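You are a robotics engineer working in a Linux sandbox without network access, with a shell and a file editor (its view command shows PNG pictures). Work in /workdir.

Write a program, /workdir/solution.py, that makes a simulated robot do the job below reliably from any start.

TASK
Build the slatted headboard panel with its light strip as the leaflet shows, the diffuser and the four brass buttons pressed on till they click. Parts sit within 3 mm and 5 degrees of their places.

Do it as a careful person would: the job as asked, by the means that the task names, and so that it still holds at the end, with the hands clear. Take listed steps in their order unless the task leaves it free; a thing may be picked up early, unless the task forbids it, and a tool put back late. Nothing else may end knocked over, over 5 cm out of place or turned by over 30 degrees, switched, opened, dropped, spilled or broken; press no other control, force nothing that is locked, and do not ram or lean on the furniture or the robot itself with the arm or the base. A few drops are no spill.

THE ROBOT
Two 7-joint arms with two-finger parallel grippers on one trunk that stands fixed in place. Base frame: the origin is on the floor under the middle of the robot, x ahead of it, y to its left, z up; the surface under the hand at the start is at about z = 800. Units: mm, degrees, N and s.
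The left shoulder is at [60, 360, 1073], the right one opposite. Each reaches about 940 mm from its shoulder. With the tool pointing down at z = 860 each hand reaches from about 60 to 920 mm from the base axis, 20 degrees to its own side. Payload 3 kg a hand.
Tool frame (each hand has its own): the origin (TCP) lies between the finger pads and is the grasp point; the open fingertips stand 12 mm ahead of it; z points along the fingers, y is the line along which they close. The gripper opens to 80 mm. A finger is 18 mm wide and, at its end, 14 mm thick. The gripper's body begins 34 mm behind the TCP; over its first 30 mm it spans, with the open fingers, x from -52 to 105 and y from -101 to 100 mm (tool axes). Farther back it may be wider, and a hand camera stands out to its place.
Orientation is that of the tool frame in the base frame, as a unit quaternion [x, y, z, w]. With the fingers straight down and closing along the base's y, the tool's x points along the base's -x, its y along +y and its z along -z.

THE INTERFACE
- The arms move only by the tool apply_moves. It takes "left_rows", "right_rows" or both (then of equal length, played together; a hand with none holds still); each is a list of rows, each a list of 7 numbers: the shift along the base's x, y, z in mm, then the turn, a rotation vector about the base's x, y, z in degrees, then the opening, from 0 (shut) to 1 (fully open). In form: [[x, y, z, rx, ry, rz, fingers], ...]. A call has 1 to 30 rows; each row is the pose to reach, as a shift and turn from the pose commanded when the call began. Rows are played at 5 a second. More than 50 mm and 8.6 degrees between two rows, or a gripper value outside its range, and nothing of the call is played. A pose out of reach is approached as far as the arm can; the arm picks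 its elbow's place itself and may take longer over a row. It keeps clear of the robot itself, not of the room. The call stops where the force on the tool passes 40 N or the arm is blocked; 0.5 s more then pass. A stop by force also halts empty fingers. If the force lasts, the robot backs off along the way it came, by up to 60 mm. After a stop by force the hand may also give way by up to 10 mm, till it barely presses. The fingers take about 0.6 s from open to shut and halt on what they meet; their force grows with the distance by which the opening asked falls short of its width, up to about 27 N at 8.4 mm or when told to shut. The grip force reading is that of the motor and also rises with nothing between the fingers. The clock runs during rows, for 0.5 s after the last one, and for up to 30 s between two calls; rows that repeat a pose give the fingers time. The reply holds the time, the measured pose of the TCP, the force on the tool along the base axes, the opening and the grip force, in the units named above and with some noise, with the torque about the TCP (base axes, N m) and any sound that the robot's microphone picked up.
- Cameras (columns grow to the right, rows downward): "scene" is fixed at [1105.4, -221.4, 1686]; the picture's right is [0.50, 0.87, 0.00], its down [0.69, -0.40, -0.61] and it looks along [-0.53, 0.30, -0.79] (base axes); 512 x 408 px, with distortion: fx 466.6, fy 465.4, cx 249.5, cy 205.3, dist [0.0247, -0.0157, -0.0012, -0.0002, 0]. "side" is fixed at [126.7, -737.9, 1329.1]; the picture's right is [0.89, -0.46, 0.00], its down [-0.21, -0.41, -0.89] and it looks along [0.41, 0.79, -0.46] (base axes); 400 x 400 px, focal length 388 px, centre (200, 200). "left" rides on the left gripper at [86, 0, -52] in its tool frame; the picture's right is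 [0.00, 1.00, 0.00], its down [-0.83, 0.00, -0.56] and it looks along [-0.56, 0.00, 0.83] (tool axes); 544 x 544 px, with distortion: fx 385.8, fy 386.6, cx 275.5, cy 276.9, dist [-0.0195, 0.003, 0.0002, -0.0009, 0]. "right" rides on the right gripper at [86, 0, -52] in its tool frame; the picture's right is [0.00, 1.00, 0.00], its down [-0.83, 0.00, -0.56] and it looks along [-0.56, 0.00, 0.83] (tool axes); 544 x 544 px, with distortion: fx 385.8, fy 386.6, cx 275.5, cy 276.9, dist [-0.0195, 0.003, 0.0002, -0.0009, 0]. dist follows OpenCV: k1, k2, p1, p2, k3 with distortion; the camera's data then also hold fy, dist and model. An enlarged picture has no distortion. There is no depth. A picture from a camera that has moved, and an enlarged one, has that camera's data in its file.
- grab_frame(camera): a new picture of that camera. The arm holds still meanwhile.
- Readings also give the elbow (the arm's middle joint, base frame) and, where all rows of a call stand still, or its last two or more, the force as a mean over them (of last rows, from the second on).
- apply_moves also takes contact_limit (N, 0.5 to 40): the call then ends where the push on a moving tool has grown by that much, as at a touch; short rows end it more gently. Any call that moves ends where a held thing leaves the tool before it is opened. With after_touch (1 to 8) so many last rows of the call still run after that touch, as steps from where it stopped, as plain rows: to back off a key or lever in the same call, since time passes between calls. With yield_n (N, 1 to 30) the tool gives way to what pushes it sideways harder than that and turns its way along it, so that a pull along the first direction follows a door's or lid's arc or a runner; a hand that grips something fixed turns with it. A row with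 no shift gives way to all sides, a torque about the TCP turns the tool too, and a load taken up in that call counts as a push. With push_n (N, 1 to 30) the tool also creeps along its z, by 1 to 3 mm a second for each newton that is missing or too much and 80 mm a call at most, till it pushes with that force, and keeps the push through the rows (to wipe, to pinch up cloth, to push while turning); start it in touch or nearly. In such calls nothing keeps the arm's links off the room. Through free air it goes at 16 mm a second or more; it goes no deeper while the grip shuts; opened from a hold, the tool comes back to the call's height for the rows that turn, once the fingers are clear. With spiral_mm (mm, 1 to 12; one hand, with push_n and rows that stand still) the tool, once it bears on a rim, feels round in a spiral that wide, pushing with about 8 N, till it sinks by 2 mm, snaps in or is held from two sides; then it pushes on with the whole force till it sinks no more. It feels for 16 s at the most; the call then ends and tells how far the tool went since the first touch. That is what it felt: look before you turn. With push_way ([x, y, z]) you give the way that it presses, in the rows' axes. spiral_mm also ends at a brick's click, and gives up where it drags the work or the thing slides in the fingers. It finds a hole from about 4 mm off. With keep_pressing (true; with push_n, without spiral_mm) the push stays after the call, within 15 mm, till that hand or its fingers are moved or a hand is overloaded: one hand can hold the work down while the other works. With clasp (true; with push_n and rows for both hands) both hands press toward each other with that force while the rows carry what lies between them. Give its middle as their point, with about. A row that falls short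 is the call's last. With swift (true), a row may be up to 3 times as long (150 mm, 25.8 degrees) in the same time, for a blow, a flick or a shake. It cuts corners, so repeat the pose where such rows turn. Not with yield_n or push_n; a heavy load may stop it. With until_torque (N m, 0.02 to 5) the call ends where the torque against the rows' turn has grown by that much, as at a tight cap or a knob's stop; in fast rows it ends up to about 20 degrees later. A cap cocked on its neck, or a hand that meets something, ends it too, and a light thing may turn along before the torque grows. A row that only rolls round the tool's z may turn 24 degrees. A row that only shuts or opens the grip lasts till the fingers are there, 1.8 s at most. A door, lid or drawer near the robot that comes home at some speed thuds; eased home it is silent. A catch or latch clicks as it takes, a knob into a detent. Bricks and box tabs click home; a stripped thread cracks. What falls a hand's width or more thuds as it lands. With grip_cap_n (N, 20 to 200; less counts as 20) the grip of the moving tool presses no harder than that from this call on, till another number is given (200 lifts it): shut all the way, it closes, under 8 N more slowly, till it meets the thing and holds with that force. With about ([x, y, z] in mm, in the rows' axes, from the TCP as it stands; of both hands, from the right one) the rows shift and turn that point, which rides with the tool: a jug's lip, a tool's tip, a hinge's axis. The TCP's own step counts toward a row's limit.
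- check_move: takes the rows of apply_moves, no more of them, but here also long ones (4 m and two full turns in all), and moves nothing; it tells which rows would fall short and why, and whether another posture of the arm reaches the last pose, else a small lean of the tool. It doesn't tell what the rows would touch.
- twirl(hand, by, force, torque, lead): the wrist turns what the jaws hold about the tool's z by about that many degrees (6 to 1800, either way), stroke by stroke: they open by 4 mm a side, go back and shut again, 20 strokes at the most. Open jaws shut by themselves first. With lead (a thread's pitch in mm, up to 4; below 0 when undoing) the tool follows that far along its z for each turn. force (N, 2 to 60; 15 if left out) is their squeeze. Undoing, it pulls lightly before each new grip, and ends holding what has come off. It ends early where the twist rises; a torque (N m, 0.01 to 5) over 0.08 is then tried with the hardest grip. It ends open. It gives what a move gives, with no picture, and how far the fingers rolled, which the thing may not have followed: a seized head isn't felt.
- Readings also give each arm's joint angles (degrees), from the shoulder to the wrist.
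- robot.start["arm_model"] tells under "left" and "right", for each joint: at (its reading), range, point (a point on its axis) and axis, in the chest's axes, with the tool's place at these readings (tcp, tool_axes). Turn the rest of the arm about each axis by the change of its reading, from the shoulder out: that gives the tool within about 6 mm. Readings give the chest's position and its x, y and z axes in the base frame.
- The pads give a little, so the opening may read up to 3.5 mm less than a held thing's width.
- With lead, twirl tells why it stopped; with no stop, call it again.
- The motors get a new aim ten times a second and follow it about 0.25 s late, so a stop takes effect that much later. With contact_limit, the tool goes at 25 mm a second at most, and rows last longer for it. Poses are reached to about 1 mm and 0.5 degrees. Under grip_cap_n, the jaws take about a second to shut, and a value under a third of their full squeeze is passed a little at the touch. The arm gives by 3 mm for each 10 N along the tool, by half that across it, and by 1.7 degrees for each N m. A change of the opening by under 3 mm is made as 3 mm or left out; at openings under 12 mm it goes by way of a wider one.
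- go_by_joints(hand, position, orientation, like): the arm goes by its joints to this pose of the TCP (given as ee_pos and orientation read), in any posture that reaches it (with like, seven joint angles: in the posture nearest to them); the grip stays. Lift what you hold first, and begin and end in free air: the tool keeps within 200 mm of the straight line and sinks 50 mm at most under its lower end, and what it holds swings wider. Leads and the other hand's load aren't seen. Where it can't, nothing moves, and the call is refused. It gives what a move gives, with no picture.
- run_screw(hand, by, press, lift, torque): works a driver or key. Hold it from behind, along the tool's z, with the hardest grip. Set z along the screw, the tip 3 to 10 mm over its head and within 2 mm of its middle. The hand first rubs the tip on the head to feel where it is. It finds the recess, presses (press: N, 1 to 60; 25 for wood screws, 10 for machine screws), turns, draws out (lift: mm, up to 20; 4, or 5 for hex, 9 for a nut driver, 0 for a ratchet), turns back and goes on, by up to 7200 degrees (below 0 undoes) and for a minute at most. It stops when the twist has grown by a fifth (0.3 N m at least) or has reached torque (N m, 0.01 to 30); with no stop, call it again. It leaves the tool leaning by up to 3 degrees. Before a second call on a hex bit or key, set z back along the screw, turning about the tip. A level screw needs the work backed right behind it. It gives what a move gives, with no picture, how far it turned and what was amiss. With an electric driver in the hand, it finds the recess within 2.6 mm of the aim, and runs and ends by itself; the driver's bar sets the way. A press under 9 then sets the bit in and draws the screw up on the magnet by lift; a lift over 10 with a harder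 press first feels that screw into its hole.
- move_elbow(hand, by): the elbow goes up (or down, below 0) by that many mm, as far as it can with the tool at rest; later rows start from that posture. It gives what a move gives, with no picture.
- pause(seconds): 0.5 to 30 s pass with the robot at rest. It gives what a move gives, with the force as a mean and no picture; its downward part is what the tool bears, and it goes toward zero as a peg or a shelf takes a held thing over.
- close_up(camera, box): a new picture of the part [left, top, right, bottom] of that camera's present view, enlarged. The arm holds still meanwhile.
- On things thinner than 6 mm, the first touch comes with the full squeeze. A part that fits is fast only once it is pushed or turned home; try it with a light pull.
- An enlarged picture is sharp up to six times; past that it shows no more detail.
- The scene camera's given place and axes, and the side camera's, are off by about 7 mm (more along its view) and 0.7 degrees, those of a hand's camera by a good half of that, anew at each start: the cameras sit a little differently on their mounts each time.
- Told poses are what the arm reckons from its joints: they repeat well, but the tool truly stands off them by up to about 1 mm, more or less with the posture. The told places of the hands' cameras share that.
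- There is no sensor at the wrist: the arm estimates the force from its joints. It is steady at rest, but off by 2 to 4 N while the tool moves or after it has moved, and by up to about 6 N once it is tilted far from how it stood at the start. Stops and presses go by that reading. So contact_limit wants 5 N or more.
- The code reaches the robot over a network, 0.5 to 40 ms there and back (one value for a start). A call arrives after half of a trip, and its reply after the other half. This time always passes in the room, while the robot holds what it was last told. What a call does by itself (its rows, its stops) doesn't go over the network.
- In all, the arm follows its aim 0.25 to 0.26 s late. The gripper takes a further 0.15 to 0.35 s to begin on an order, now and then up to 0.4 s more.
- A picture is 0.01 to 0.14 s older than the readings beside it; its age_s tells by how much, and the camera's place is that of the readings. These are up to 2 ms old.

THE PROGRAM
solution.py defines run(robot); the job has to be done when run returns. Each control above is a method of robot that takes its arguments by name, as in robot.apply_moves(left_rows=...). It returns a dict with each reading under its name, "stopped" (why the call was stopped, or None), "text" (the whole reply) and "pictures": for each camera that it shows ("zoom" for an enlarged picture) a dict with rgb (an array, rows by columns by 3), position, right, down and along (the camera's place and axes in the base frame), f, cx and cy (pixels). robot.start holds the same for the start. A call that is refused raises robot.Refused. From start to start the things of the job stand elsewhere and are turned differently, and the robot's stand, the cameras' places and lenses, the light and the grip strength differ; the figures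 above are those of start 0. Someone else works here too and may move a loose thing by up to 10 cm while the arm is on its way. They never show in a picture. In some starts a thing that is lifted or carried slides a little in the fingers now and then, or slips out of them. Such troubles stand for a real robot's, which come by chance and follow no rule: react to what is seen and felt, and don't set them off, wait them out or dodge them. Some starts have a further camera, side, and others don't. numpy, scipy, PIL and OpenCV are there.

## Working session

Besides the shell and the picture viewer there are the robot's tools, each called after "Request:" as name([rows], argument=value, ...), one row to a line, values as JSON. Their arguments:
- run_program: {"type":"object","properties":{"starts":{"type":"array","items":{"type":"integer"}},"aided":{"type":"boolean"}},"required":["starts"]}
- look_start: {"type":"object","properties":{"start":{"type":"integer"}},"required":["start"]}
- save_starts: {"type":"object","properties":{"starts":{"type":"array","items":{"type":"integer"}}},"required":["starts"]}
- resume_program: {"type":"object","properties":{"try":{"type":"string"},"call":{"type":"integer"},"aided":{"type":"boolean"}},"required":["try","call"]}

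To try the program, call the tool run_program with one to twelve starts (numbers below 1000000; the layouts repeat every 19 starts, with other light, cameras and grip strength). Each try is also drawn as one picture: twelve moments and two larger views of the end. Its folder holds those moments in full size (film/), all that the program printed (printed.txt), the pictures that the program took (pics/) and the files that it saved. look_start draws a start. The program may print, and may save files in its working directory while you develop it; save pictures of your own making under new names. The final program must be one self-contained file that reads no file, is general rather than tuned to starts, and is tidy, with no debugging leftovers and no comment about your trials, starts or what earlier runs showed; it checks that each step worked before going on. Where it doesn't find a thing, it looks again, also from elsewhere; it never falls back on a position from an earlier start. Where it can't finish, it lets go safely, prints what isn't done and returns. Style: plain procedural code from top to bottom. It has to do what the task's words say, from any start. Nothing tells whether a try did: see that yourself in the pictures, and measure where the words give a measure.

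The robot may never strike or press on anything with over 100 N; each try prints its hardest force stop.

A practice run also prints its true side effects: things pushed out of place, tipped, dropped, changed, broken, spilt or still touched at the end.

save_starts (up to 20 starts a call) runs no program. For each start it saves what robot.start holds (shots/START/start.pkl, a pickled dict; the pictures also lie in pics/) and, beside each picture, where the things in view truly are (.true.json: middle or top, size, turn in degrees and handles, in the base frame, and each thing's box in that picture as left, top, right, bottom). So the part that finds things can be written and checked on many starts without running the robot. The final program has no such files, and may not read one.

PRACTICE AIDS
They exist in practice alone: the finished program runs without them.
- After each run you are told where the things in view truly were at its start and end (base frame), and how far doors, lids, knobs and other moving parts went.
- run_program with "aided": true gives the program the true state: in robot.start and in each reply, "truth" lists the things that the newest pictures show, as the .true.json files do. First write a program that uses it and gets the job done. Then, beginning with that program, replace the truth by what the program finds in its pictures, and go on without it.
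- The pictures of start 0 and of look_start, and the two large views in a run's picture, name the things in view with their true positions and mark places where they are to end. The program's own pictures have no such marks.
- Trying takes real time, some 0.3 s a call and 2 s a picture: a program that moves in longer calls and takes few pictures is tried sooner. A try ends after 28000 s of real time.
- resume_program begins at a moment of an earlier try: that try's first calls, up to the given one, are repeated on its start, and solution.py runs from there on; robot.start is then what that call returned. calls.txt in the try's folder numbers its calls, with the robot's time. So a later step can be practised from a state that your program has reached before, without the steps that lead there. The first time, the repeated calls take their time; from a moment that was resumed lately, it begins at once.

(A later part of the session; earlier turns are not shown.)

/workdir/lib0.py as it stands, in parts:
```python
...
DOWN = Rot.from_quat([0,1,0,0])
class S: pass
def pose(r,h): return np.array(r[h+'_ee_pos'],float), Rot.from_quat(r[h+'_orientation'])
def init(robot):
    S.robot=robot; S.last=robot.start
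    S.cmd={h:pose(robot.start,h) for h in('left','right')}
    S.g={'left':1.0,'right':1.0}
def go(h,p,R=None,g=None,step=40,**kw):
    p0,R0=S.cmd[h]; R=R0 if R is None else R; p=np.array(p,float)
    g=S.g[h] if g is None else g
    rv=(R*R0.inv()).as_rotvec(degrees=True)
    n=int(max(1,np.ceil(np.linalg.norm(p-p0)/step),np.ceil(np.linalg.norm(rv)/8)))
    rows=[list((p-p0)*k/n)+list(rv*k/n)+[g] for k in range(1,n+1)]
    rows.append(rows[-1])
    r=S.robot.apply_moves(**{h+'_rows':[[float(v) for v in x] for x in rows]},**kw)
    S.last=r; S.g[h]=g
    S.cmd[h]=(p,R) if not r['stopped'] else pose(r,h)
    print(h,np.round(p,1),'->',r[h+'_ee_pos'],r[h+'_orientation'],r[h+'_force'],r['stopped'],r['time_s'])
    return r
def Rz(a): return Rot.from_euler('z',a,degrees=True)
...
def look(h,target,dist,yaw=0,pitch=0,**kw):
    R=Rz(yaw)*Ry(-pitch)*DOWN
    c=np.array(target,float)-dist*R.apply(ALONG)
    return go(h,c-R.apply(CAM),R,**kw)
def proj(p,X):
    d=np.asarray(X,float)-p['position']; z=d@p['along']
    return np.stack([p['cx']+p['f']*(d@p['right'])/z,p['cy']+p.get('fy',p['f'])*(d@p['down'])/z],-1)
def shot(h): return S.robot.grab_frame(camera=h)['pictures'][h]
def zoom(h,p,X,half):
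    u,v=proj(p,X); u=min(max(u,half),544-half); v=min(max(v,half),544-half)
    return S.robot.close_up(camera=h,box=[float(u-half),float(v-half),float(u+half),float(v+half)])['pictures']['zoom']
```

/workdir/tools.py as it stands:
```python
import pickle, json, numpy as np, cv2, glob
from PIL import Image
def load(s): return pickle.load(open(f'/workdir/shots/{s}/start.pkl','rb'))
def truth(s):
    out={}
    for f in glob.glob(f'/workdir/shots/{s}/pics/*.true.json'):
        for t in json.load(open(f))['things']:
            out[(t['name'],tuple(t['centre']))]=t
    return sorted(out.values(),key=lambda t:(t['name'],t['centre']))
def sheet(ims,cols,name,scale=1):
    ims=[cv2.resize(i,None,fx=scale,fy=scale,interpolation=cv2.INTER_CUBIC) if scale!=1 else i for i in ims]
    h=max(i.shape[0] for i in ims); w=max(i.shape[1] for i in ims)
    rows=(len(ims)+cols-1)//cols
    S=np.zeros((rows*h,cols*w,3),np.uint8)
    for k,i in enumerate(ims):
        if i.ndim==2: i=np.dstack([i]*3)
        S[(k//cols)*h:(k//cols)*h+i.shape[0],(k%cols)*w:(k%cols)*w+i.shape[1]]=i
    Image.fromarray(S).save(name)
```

Request:
run_program(starts=[0])

```text
start 0: the program ran to its end; ended at 35 s after 45 calls; force stops 0; side effects: none; picture: runs/003_start0/film.png
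truly, at the start (base frame, mm): notched batten middle [552.0, -70.0, 822.0], turned 0.0 degrees; oak capping rail middle [552.0, -180.0, 831.0], turned 0.0 degrees; notched batten middle [552.0, -123.0, 822.0], turned 0.0 degrees; oak capping rail middle [552.0, -242.0, 831.0], turned 0.0 degrees; walnut slat middle [422.0, 405.0, 825.0], turned 0.0 degrees; oak slat middle [473.0, 405.0, 825.0], turned 0.0 degrees; oak slat middle [524.0, 405.0, 825.0], turned 0.0 degrees; oak slat middle [575.0, 405.0, 825.0], turned 0.0 degrees; walnut slat middle [626.0, 405.0, 825.0], turned 0.0 degrees; oak slat middle [725.0, 431.0, 823.0], turned -144.0 degrees; aluminium light channel middle [598.0, 589.0, 819.0], turned 57.0 degrees; light strip middle [422.0, 218.0, 817.0], turned 0.0 degrees; opal diffuser middle [422.0, 42.0, 816.0], turned 0.0 degrees; brass cover button middle [533.0, -284.0, 819.0], turned 178.0 degrees; brass cover button middle [477.0, -341.0, 807.0], turned 106.0 degrees; brass cover button middle [746.0, -177.0, 807.0], turned 73.0 degrees
truly, at the end (base frame, mm): notched batten middle [552.0, -70.0, 822.0], turned 0.0 degrees; oak capping rail middle [552.0, -180.0, 831.0], turned 0.0 degrees; notched batten middle [552.0, -123.0, 822.0], turned 0.0 degrees; oak capping rail middle [552.0, -242.0, 831.0], turned 0.0 degrees; walnut slat middle [422.0, 405.0, 825.0], turned 0.0 degrees; oak slat middle [473.0, 405.0, 825.0], turned 0.0 degrees; oak slat middle [524.0, 405.0, 825.0], turned 0.0 degrees; oak slat middle [575.0, 405.0, 825.0], turned 0.0 degrees; walnut slat middle [626.0, 405.0, 825.0], turned 0.0 degrees; oak slat middle [725.0, 431.0, 823.0], turned -144.0 degrees; aluminium light channel middle [598.0, 589.0, 819.0],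 turned 57.0 degrees; light strip middle [422.0, 218.0, 817.0], turned 0.0 degrees; opal diffuser middle [422.0, 42.0, 816.0], turned 0.0 degrees; brass cover button middle [533.0, -284.0, 819.0], turned 178.0 degrees; brass cover button middle [477.0, -341.0, 807.0], turned 106.0 degrees; brass cover button middle [746.0, -177.0, 807.0], turned 73.0 degrees
left [ 600.  130. 1080.] -> [599.8, 130.2, 1080.6] [0.001, 0.953, 0.0, 0.302] [0.3, -0.9, -0.3] None 1.8
left [ 590.5  130.  1115.9] -> [590.0, 130.6, 1116.0] [-0.001, 0.965, 0.0, -0.26] [-0.1, 1.1, 1.2] None 4.3
left [415.6 218.  933.2] -> [415.1, 218.7, 933.7] [0.0, 0.996, -0.001, -0.087] [0.0, -0.1, 0.9] None 6.5
left [415.6  42.  933.2] -> [414.8, 41.8, 933.6] [0.001, 0.996, 0.0, -0.088] [-0.8, 1.6, 1.7] None 8.2
left [351.9 405.  932.7] -> [358.5, 381.3, 933.3] [-0.002, 0.993, 0.0, 0.115] [0.3, 0.9, -0.3] None 11.8
left [583.4 589.  953.5] -> [588.7, 565.6, 954.0] [-0.001, 0.994, 0.0, -0.106] [-1.1, 0.7, 0.6] None 14.2
left [565.5 538.9 940.4] -> [571.2, 515.4, 941.1] [-0.477, 0.876, 0.032, 0.061] [-0.1, 0.6, 1.2] None 16.5
left [ 500.  400. 1100.] -> [506.0, 375.9, 1100.5] [0.0, 1.0, 0.0, -0.017] [-0.1, 0.3, 1.3] None 18.8
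right [ 322.1 -211.   939.2] -> [331.5, -211.8, 943.5] [0.001, 0.986, -0.002, 0.169] [-2.2, -0.5, -1.0] None 22.3
right [325.1 -96.  939.2] -> [333.5, -129.9, 943.3] [0.001, 0.986, -0.002, 0.167] [0.6, -2.1, -1.4] None 23.4
right [377.7 -33.1 924.2] -> [386.1, -66.8, 928.4] [-0.565, 0.807, 0.098, 0.139] [1.3, -2.8, 0.3] None 26.3
right [ 576.1  -96.  1071.1] -> [584.6, -130.1, 1075.3] [0.0, 0.965, -0.001, -0.264] [-0.7, -2.0, -0.5] None 29.2
right [ 576.1 -211.  1071.1] -> [584.5, -244.9, 1075.3] [0.0, 0.965, 0.0, -0.264] [0.2, 0.4, 1.7] None 30.5
right [ 487.2 -284.   926. ] -> [495.6, -318.2, 930.5] [-0.002, 0.997, -0.001, 0.08] [-0.5, -0.8, 0.7] None 32.2
right [ 552.  -183.6  980. ] -> [560.4, -217.4, 984.2] [-0.704, 0.706, 0.055, 0.057] [-0.7, -1.5, -0.4] None 35.4
```

```bash
cd /workdir; ls runs/003_start0/pics/*.png | xargs -n1 basename | tr '\n' ' '; cat >> tools.py <<'E'
def rd(f): return np.array(Image.open(f).convert('RGB'))
def pics(run): return [f for f in sorted(glob.glob(f'/workdir/runs/{run}*/pics/*.png')) if '/000_' not in f]
E
python3 -c "
from tools import *
F=pics('003')
ims=[rd(f)[::-1,::-1] for f in F]
sheet(ims[1:7],3,'v/a.png')
sheet(ims[7:13],3,'v/b.png')
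sheet(ims[13:19],3,'v/c.png')
sheet(ims[19:25],3,'v/d.png')
sheet(ims[25:31],3,'v/e.png')
"
```

```text
000_left.png 000_right.png 000_scene.png 000_side.png 002_left.png 003_zoom.png 004_zoom.png 005_zoom.png 006_zoom.png 007_zoom.png 008_zoom.png 010_left.png 013_left.png 014_zoom.png 016_left.png 017_zoom.png 020_left.png 021_zoom.png 023_left.png 024_zoom.png 026_left.png 027_zoom.png 031_right.png 032_zoom.png 034_right.png 035_zoom.png 038_right.png 039_zoom.png 041_right.png 043_right.png 046_right.png 047_zoom.png 049_right.png 050_zoom.png 
```

View /workdir/v/a.png

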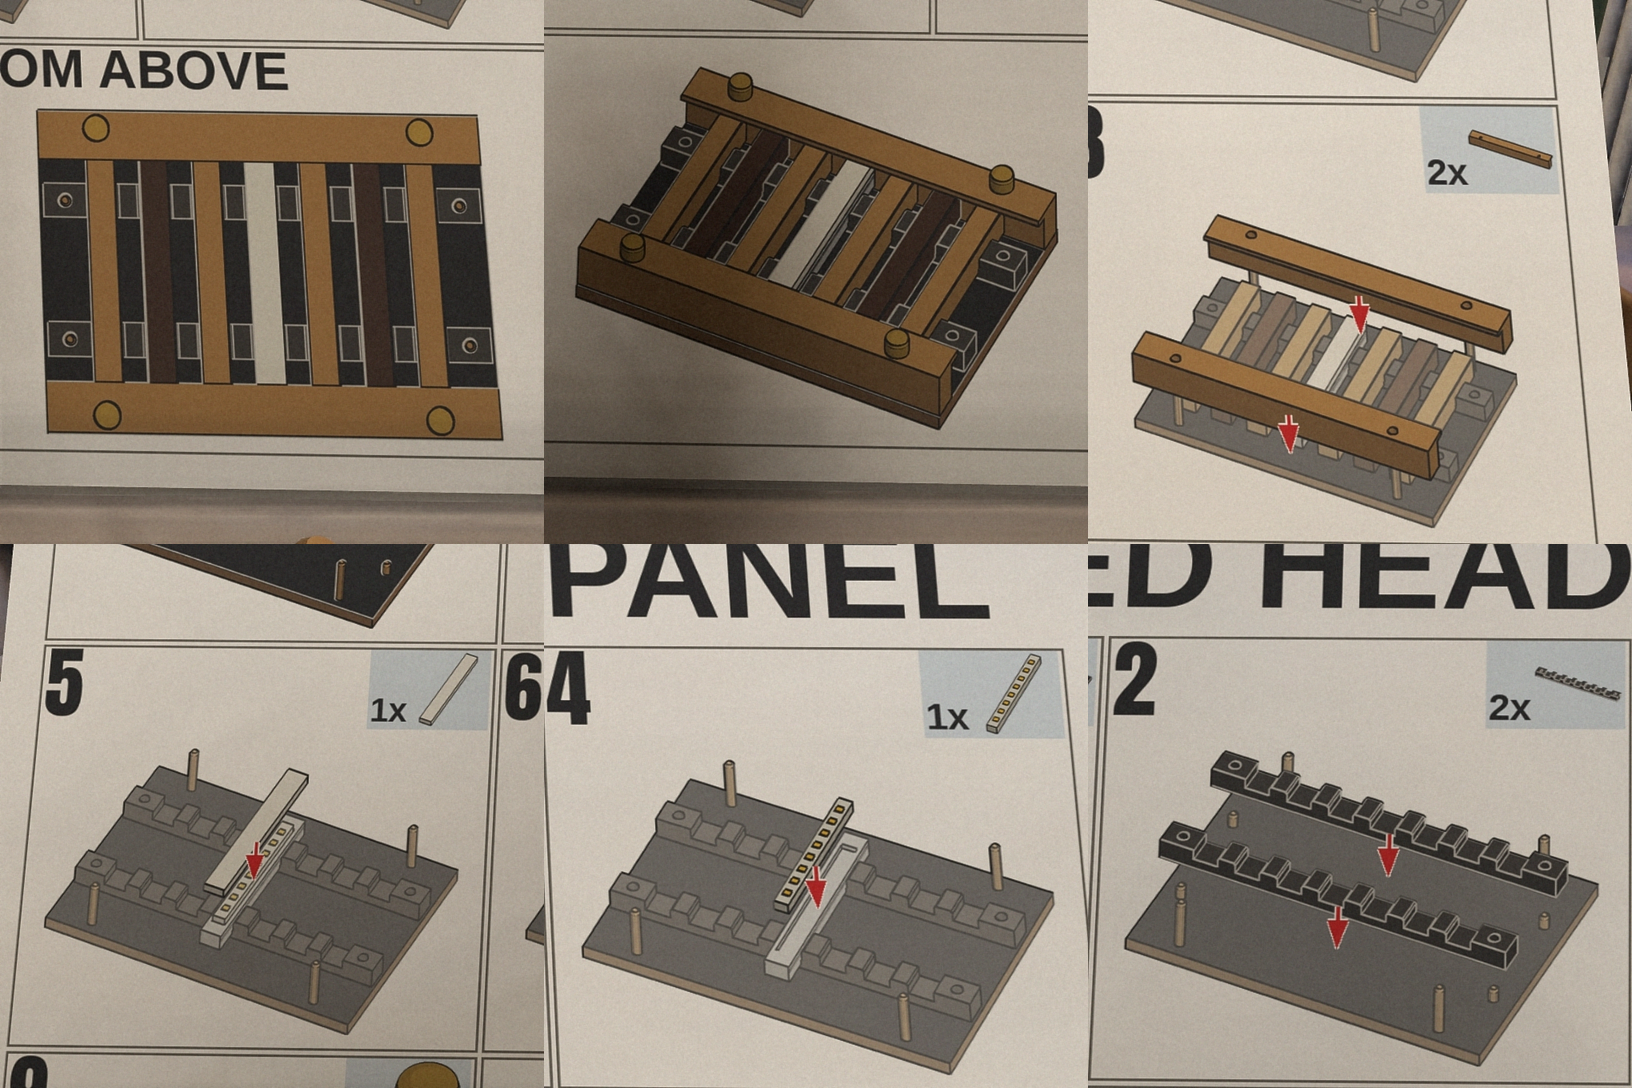

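View /workdir/v/b.png

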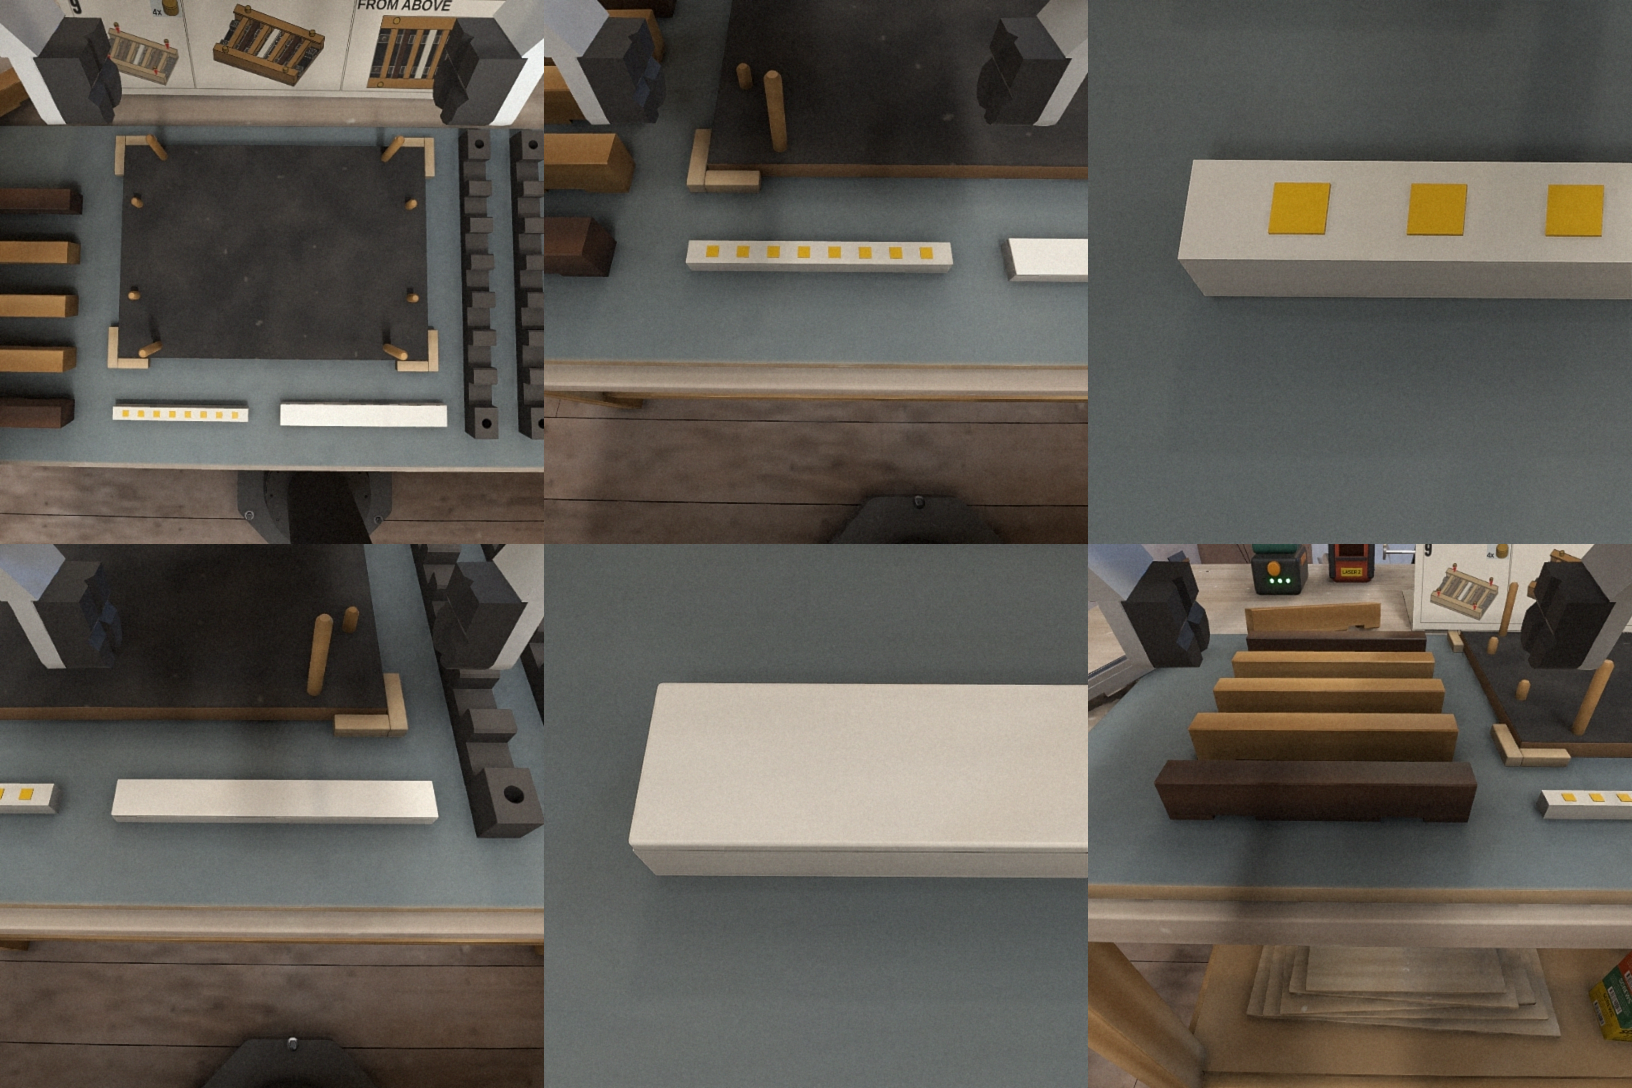

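View /workdir/v/c.png

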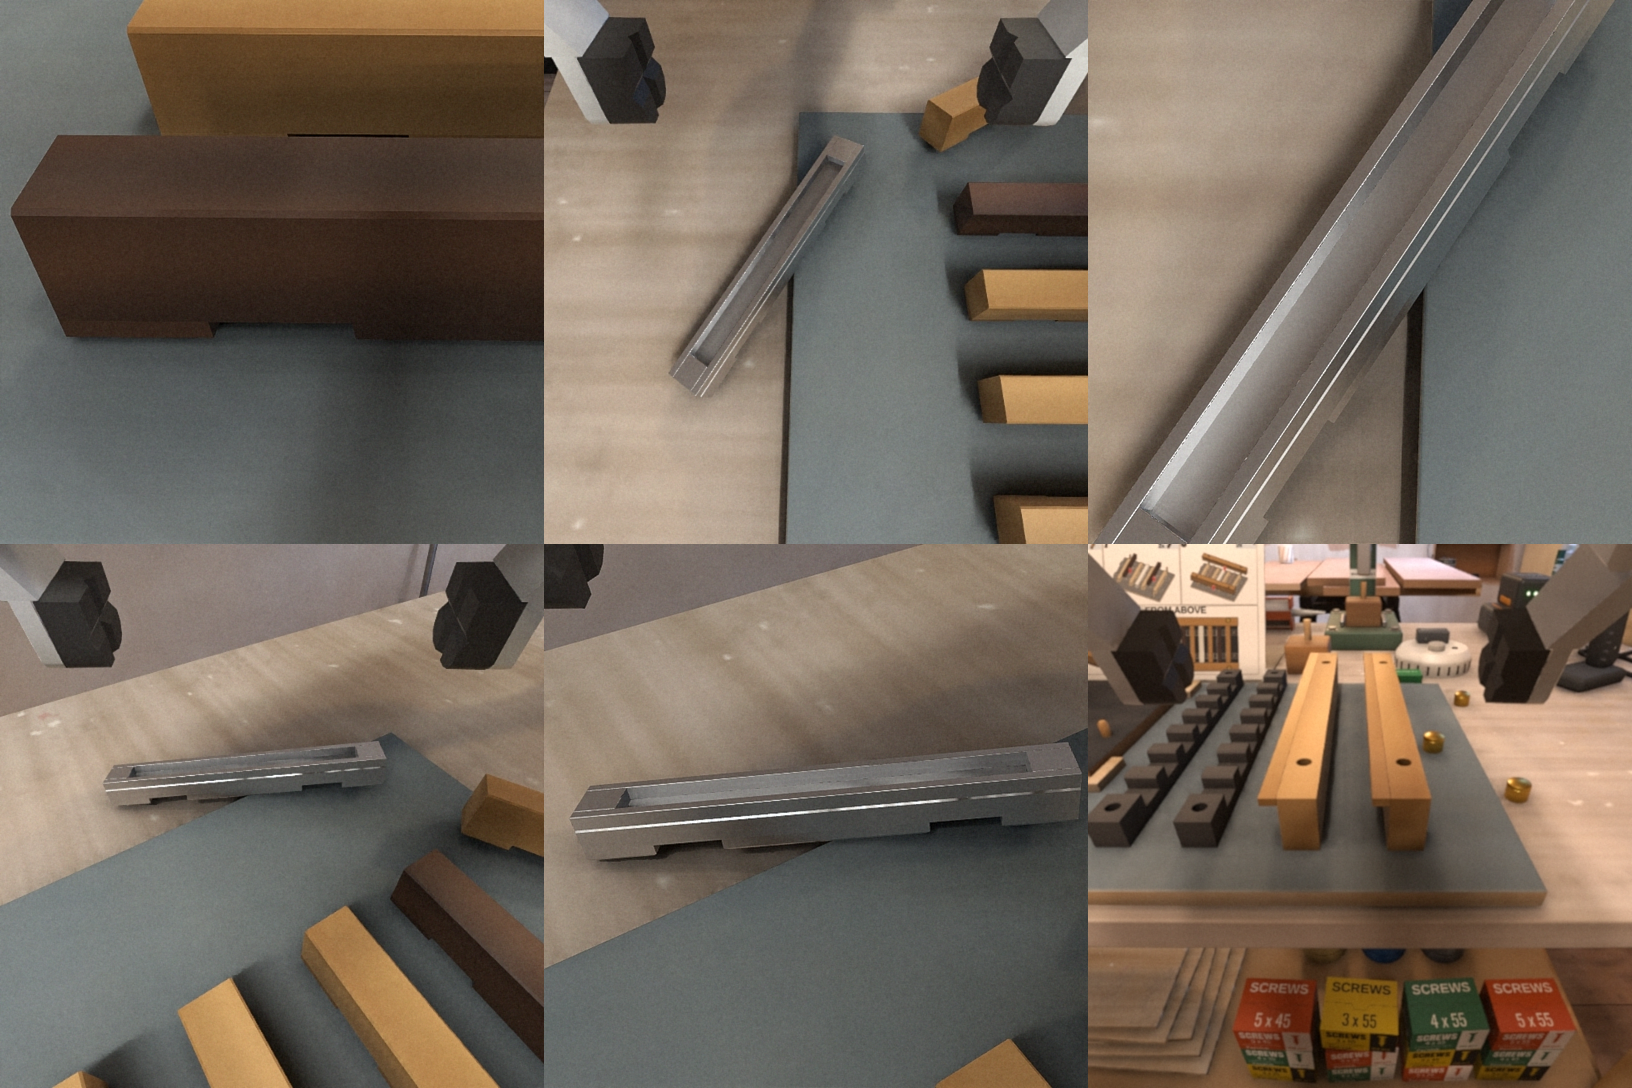

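View /workdir/v/d.png

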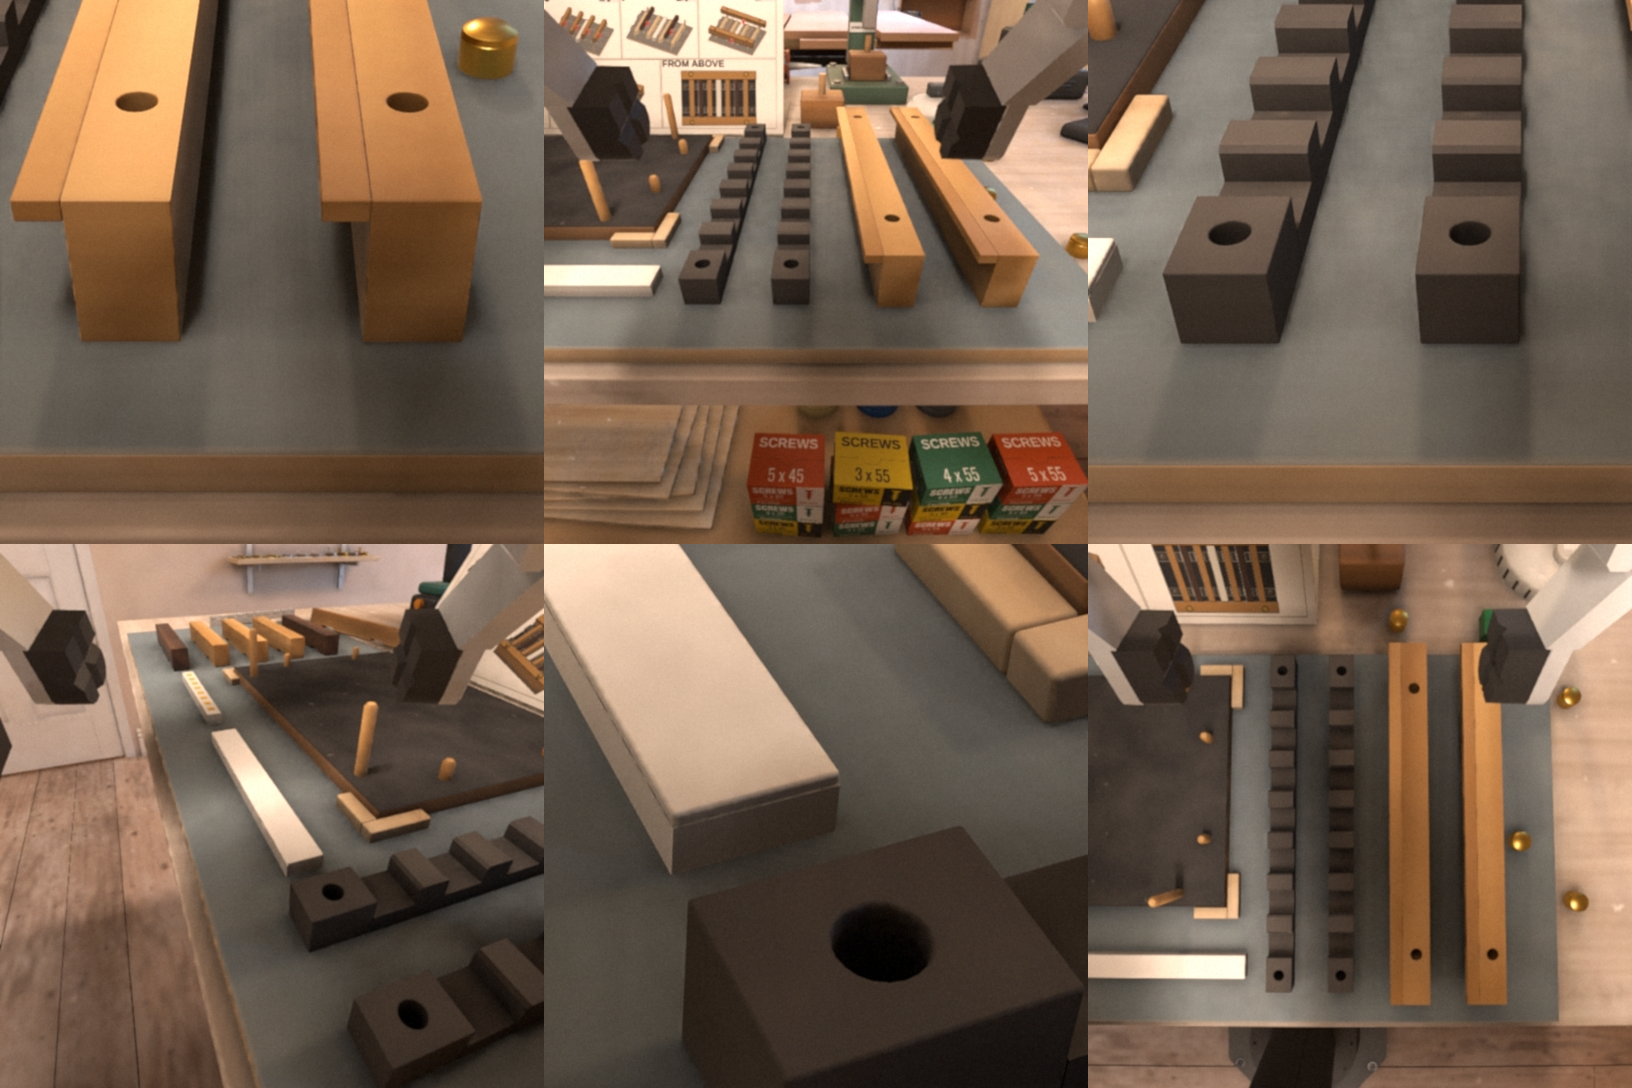

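View /workdir/v/e.png

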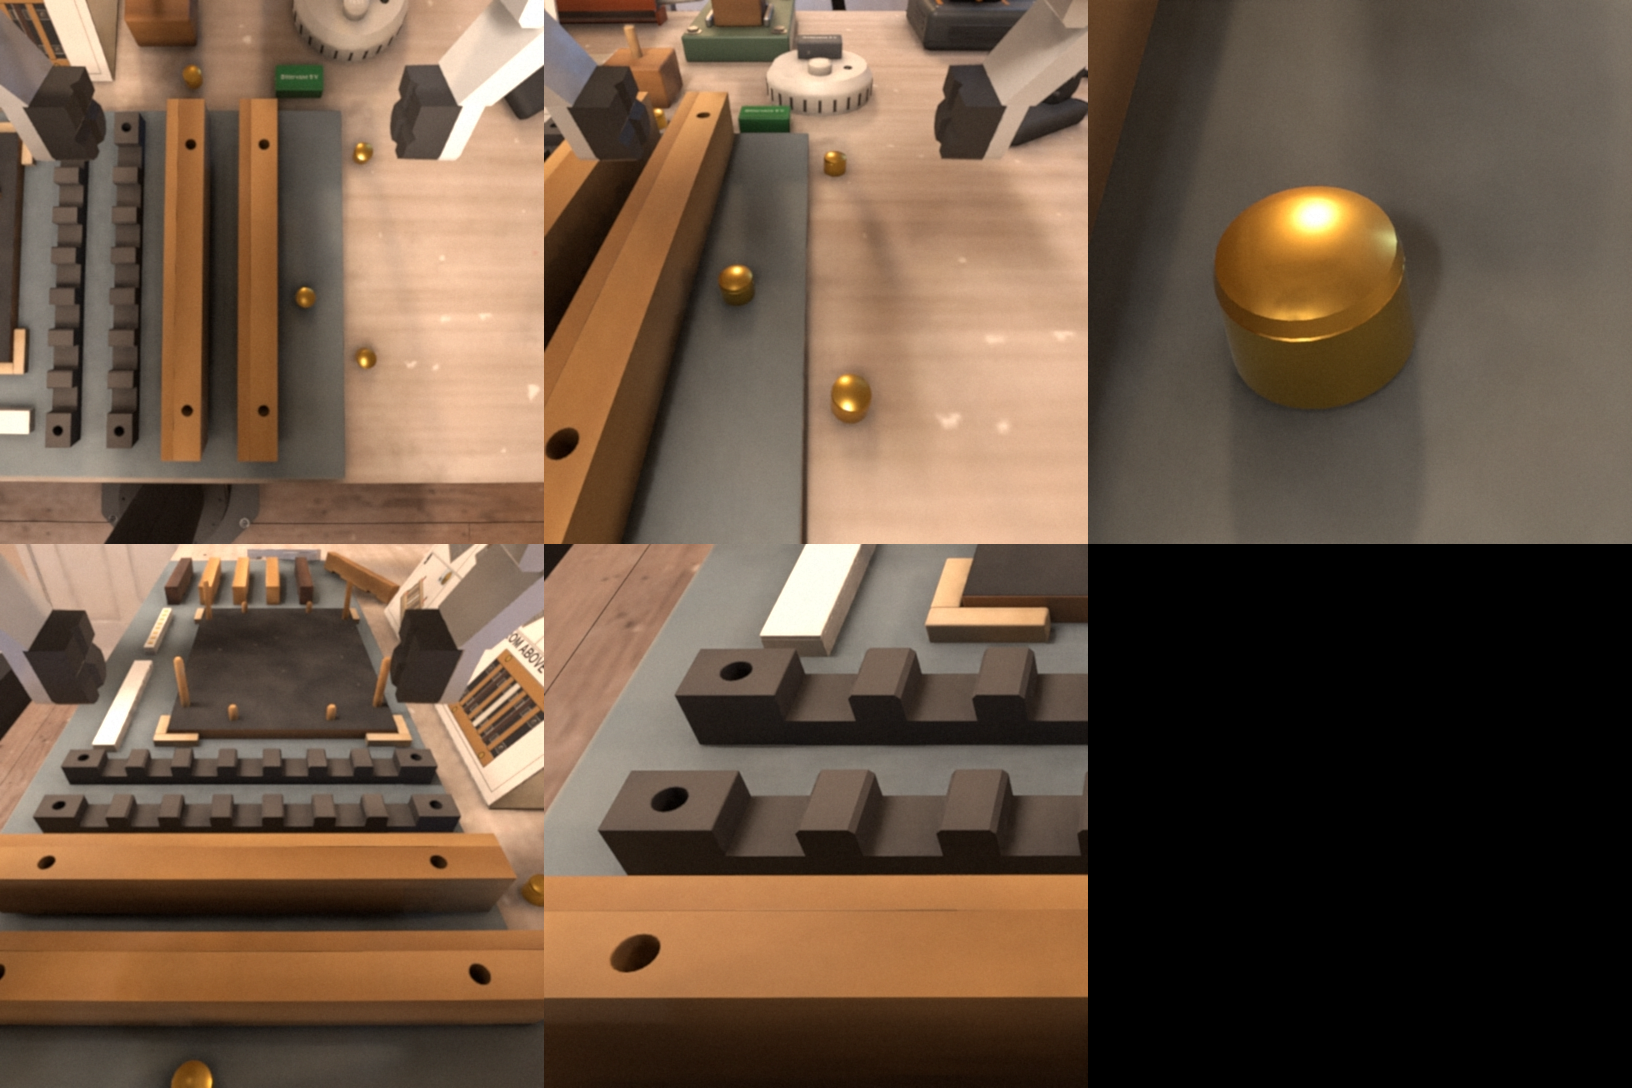

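```bash
cd /workdir; cat >> tools.py <<'E'
def pic(f):
    p=json.load(open(f[:-4]+'.json'))
    for k in('position','right','down','along','dist'):
        if k in p: p[k]=np.array(p[k],float)
    p['rgb']=rd(f); return p
E
cat > m1.py <<'E'
from tools import *
from scipy.spatial.transform import Rotation as Rot
def proj(p,X):
    d=np.asarray(X,float)-p['position']; z=d@p['along']
    x=(d@p['right'])/z; y=(d@p['down'])/z
    if 'dist' in p:
        k1,k2,p1,p2,k3=p['dist']; r=x*x+y*y; s=1+k1*r+k2*r*r
        x,y=x*s+2*p1*x*y+p2*(r+2*x*x),y*s+p1*(r+2*y*y)+2*p2*x*y
    return np.stack([p['cx']+p['f']*x,p['cy']+p.get('fy',p['f'])*y],-1)
def ortho(p,x0,x1,y0,y1,z,s):
    xs=np.arange(x1,x0,-1/s); ys=np.arange(y1,y0,-1/s)
    X=np.stack(np.broadcast_arrays(xs[:,None],ys[None,:],np.array(float(z))),-1)
    uv=proj(p,X).astype(np.float32)
    return cv2.remap(p['rgb'],uv[...,0],uv[...,1],cv2.INTER_CUBIC)
def grid(im,x0,x1,y0,y1,s,step=20):
    im=im.copy()
    for x in range(int(np.ceil(x0/step))*step,x1,step):
        v=int((x1-x)*s); cv2.line(im,(0,v),(12,v),(0,255,0)); cv2.putText(im,str(x),(14,v+4),0,0.4,(0,255,0))
    for y in range(int(np.ceil(y0/step))*step,y1,step):
        u=int((y1-y)*s); cv2.line(im,(u,0),(u,12),(0,255,0)); cv2.putText(im,str(y),(u-12,24),0,0.4,(0,255,0))
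    return im
if __name__=='__main__':
    p=pic('runs/003_start0/pics/010_left.png')
    a=grid(ortho(p,400,720,-110,340,822,3),400,720,-110,340,3)
    Image.fromarray(a).save('v/a.png')
    for f in pics('003'):
        p=pic(f); print(f[-13:],p['position'],p['along'],p['right'],p['f'],p['cx'],p['cy'])
E
python3 m1.py | head -12
```

```text
/002_left.png [ 499.2  130.2 1073.4] [ 0.9354 -0.001  -0.3535] [0.001 1.    0.   ] 385.8 275.5 276.9
/003_zoom.png [ 499.2  130.3 1073.4] [ 0.9354 -0.001  -0.3535] [ 1.1e-03  1.0e+00 -1.0e-04] 1473.8 947.4 798.5
/004_zoom.png [ 499.2  130.3 1073.4] [ 0.9354 -0.0011 -0.3535] [ 1.2e-03  1.0e+00 -1.0e-04] 1487.7 253.9 801.4
/005_zoom.png [ 499.2  130.3 1073.4] [ 0.9354 -0.0012 -0.3536] [ 1.2e-03  1.0e+00 -1.0e-04] 1724.1 1195.2 348.1
/006_zoom.png [ 499.2  130.4 1073.3] [ 0.9354 -0.0012 -0.3536] [ 1.3e-03  1.0e+00 -2.0e-04] 1597.2 -309.1 342.3
/007_zoom.png [ 499.2  130.4 1073.3] [ 0.9353 -0.0013 -0.3536] [ 1.3e-03  1.0e+00 -2.0e-04] 1878.5 1204.4 -110.3
/008_zoom.png [ 499.2  130.4 1073.3] [ 0.9353 -0.0013 -0.3536] [ 1.3e-03  1.0e+00 -2.0e-04] 1901.2 125.7 -113.1
/010_left.png [ 541.4  130.3 1204.3] [ 6.980e-02 -2.000e-04 -9.976e-01] [-2.5e-03  1.0e+00 -4.0e-04] 385.8 275.5 276.9
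/013_left.png [339.1 218.2 999.8] [ 4.101e-01 -4.000e-04 -9.121e-01] [-0.0011  1.     -0.001 ] 385.8 275.5 276.9
/014_zoom.png [339.1 218.2 999.8] [ 4.100e-01 -3.000e-04 -9.121e-01] [-1.1e-03  1.0e+00 -9.0e-04] 1740.8 -119.0 265.5
/016_left.png [ 338.8   41.6 1000. ] [ 4.086e-01  7.000e-04 -9.128e-01] [-1.e-04  1.e+00  7.e-04] 385.8 275.5 276.9
/017_zoom.png [ 338.8   41.6 1000. ] [ 4.086e-01  7.000e-04 -9.127e-01] [-1.e-04  1.e+00  6.e-04] 1734.8 -250.2 262.1
```

View /workdir/v/a.png

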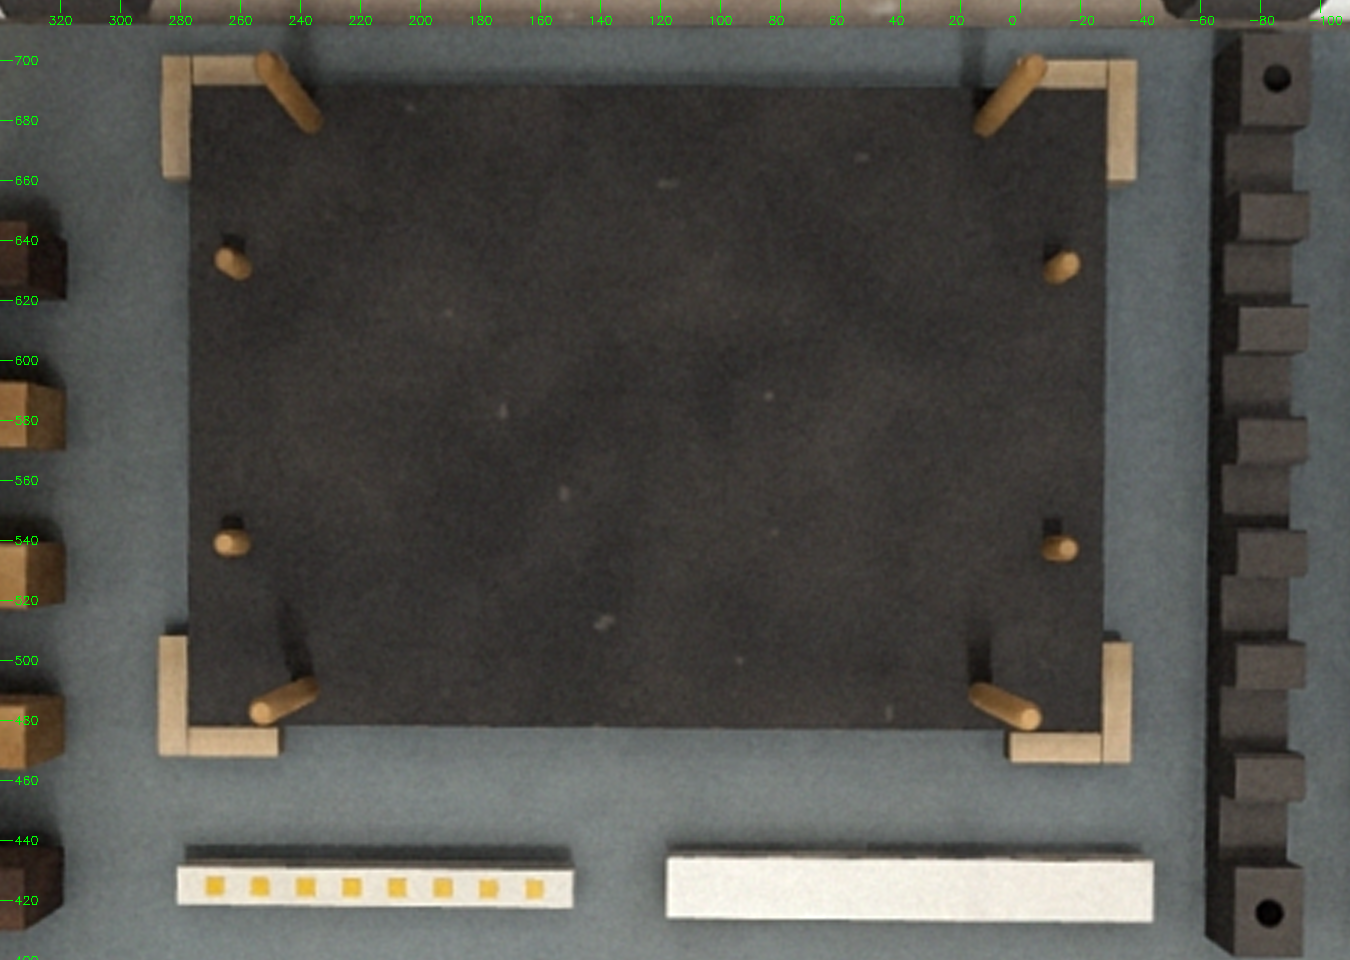

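```bash
cd /workdir; python3 - <<'E'
s=open('lib0.py').read()
s=s.replace("S.cmd[h]=(p,R) if not r['stopped'] else pose(r,h)","S.cmd[h]=(p,R) if (not r['stopped'] and np.linalg.norm(pose(r,h)[0]-p)<3) else pose(r,h)")
s=s.replace("print(h,np.round(p,1),'->',r[h+'_ee_pos'],r[h+'_orientation'],r[h+'_force'],r['stopped'],r['time_s'])",
"print(h,np.round(p,1),'err',np.round(pose(r,h)[0]-p,1),np.round((pose(r,h)[1]*R.inv()).as_rotvec(degrees=True),2),r[h+'_force'],r[h+'_finger_gap'],r['stopped'],r['time_s'],r[h+'_joint angles'],r['text'].split('chest axes')[1].split('\\n')[1:])")
open('lib0.py','w').write(s)
E
cat lib0.py > solution.py; cat >> solution.py <<'E'
def run(robot):
    init(robot)
    C=np.array([582,130,822.])
    go('right',[450,-400,1100])
    for yaw,pitch,d,off in [(0,-30,360,[0,0,0]),(0,0,330,[0,0,0]),(-85,-10,330,[0,0,0]),(85,-10,330,[0,0,0])]:
        look('left',C+off,d,yaw,pitch); p=shot('left')
        if pitch>-20:
            for q in ([-70,125,15],[70,125,15],[70,-125,15],[-70,-125,15]): zoom('left',p,C+q,70)
    look('left',[552,-96,825],300,-60,-10); p=shot('left')
    for x in (430,552,670): zoom('left',p,[x,-70,825],80)
    look('left',[552,-70,825],220,-88,15); p=shot('left')
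    for x in (450,552,650): zoom('left',p,[x,-70,825],100)
    zoom('left',p,[660,-180,840],100)
    go('left',[520,130,1050],DOWN)
    print(robot.apply_moves(left_rows=[[0,0,0,0,0,0,0.25]]*5)['text']); S.g['left']=0.25
    shot('left'); robot.close_up(camera='left',box=[140,290,410,544])
    robot.grab_frame(camera='side');
    go('left',[520,130,1050],Rz(90)*DOWN); 
    go('left',[450,150,950],Rz(90)*DOWN)
    look('right',[450,150,950],330,60,45); p=shot('right'); zoom('right',p,[450,150,970],60)
    go('left',[450,150,950],Rz(60)*DOWN); p=shot('right'); zoom('right',p,[450,150,970],60)
    go('left',[450,150,950],Rz(-30)*DOWN); p=shot('right'); zoom('right',p,[450,150,970],60)
E
```

```text
(no output)
```

Request:
run_program(starts=[0])

```text
start 0: the program ran to its end; ended at 37 s after 48 calls; force stops 0; side effects: none; picture: runs/004_start0/film.png
truly, at the start (base frame, mm): notched batten middle [552.0, -70.0, 822.0], turned 0.0 degrees; oak capping rail middle [552.0, -180.0, 831.0], turned 0.0 degrees; notched batten middle [552.0, -123.0, 822.0], turned 0.0 degrees; oak capping rail middle [552.0, -242.0, 831.0], turned 0.0 degrees; walnut slat middle [422.0, 405.0, 825.0], turned 0.0 degrees; oak slat middle [473.0, 405.0, 825.0], turned 0.0 degrees; oak slat middle [524.0, 405.0, 825.0], turned 0.0 degrees; oak slat middle [575.0, 405.0, 825.0], turned 0.0 degrees; walnut slat middle [626.0, 405.0, 825.0], turned 0.0 degrees; oak slat middle [725.0, 431.0, 823.0], turned -144.0 degrees; aluminium light channel middle [598.0, 589.0, 819.0], turned 57.0 degrees; light strip middle [422.0, 218.0, 817.0], turned 0.0 degrees; opal diffuser middle [422.0, 42.0, 816.0], turned 0.0 degrees; brass cover button middle [533.0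, -284.0, 819.0], turned 178.0 degrees; brass cover button middle [477.0, -341.0, 807.0], turned 106.0 degrees; brass cover button middle [746.0, -177.0, 807.0], turned 73.0 degrees
truly, at the end (base frame, mm): notched batten middle [552.0, -70.0, 822.0], turned 0.0 degrees; oak capping rail middle [552.0, -180.0, 831.0], turned 0.0 degrees; notched batten middle [552.0, -123.0, 822.0], turned 0.0 degrees; oak capping rail middle [552.0, -242.0, 831.0], turned 0.0 degrees; walnut slat middle [422.0, 405.0, 825.0], turned 0.0 degrees; oak slat middle [473.0, 405.0, 825.0], turned 0.0 degrees; oak slat middle [524.0, 405.0, 825.0], turned 0.0 degrees; oak slat middle [575.0, 405.0, 825.0], turned 0.0 degrees; walnut slat middle [626.0, 405.0, 825.0], turned 0.0 degrees; oak slat middle [725.0, 431.0, 823.0], turned -144.0 degrees; aluminium light channel middle [598.0, 589.0, 819.0], turned 57.0 degrees; light strip middle [422.0, 218.0, 817.0], turned 0.0 degrees; opal diffuser middle [422.0, 42.0, 816.0], turned 0.0 degrees; brass cover button middle [533.0, -284.0, 819.0], turned 178.0 degrees; brass cover button middle [477.0, -341.0, 807.0], turned 106.0 degrees; brass cover button middle [746.0, -177.0, 807.0], turned 73.0 degrees
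1] [-0.9, 1.8, 1.0] 80.1 None 3.8 [12.4, 27.2, 9.0, 75.9, 6.8, 105.5, 21.8] []
left [ 482.4  130.  1042.8] err [-0.3  0.6  0.4] [0.   0.11 0.23] [-0.6, 0.0, 0.7] 80.1 None 5.3 [16.0, -9.8, 12.2, 133.8, 2.6, 55.9, 26.8] []
left [ 576.8  189.5 1056.8] err [0.  0.9 0.1] [-0.01 -0.04  0.12] [-0.7, 0.6, 0.7] 80.1 None 8.3 [14.1, 2.6, 7.0, 116.8, -10.2, 65.5, -59.3] []
left [ 576.8   70.5 1056.8] err [-0.4  0.6  0.5] [0.01 0.15 0.18] [-0.5, 1.2, 2.2] 80.1 None 13.5 [23.3, 6.4, 3.7, 113.7, 10.7, 56.7, 106.5] []
left [ 528.3  -54.9 1032.4] err [-0.2  0.4 -0. ] [ 0.07  0.04 -0.13] [0.0, 0.9, 1.2] 80.1 None 18.1 [25.4, 22.1, 20.0, 93.8, -10.4, 75.3, -11.9] []
left [549.6   0.  940.7] err [-0.4  0.1  0. ] [ 0.13 -0.31  0.  ] [-1.2, 0.5, -0.7] 80.1 None 19.8 [8.2, 17.8, 27.0, 121.0, 7.0, 34.3, -60.1] []
left [ 520.  130. 1050.] err [ 0.   0.3 -0.4] [ 0.23 -0.11  0.11] [-0.8, 0.5, 0.7] 80.1 None 23.0 [8.7, -4.6, 17.6, 127.0, 1.4, 57.3, 25.6] []
time_s: 25.3
left_ee_pos: [519.5, 130.5, 1050.3]
left_orientation: [0.0, 1.0, 0.002, 0.001]
left_force: [-0.2, -0.2, 0.6]
left_mean force: [-0.32, -0.1, 0.69]
left_wrist_torque: [0.08, 0.06, -0.06]
left_finger_gap: 19.8
left_grip_force: 0.0
left_joint angles: [8.7, -4.7, 17.6, 127.0, 1.4, 57.4, 25.5]
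left_elbow: [108.0, 326.9, 1393.9]
right_ee_pos: [450.0, -399.6, 1099.7]
right_orientation: [0.0, 1.0, 0.0, 0.0]
right_force: [-0.2, -1.2, -0.4]
right_mean force: [-0.37, -1.22, -0.29]
right_wrist_torque: [0.08, 0.08, 0.09]
right_finger_gap: 80.1
right_grip_force: 0.0
right_joint angles: [-0.8, -28.9, -4.5, 143.1, -2.4, 65.7, -3.7]
right_elbow: [-21.0, -364.9, 1389.0]
left joints allow a turn about the tool's z of: [230.0, -90.0]
chest position: [0.1, 0.1, 1073.0]
chest axes: [[1.0, 0.0, 0.0], [0.0, 1.0, 0.0], [0.0, 0.0, 1.0]]
left [ 520.  130. 1050.] err [-0.3  0.7  0.2] [ 0.16 -0.    0.16] [0.0, 0.2, 0.3] 19.8 None 28.4 [5.5, -4.8, 20.7, 127.0, 1.9, 57.5, 115.3] []
left [450. 150. 950.] err [-1.   0.3  0.3] [ 0.08 -0.08  0.08] [-0.8, 0.2, 1.2] 19.8 None 30.0 [6.9, -7.7, 21.7, 146.8, 4.2, 40.4, 115.3] []
right [ 336.7  -46.2 1035.7] err [-0.6 -0.4 -0.2] [-0.09  0.17 -0.12] [0.1, -2.2, -0.7] 80.1 None 32.7 [72.6, -30.9, -19.5, 171.8, 29.1, -8.2, -38.8] []
left [450. 150. 950.] err [-0.6  0.   0.5] [ 0.    0.   -0.16] [-0.4, -0.2, 0.6] 19.8 None 34.2 [9.2, -7.5, 19.4, 146.7, 3.8, 40.4, 85.4] []
left [450. 150. 950.] err [-0.2  0.4  0.2] [ 0.14  0.08 -0.13] [-0.2, 0.4, 1.0] 19.8 None 37.4 [15.6, -7.1, 12.8, 146.6, 2.3, 40.5, -3.6] []
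```

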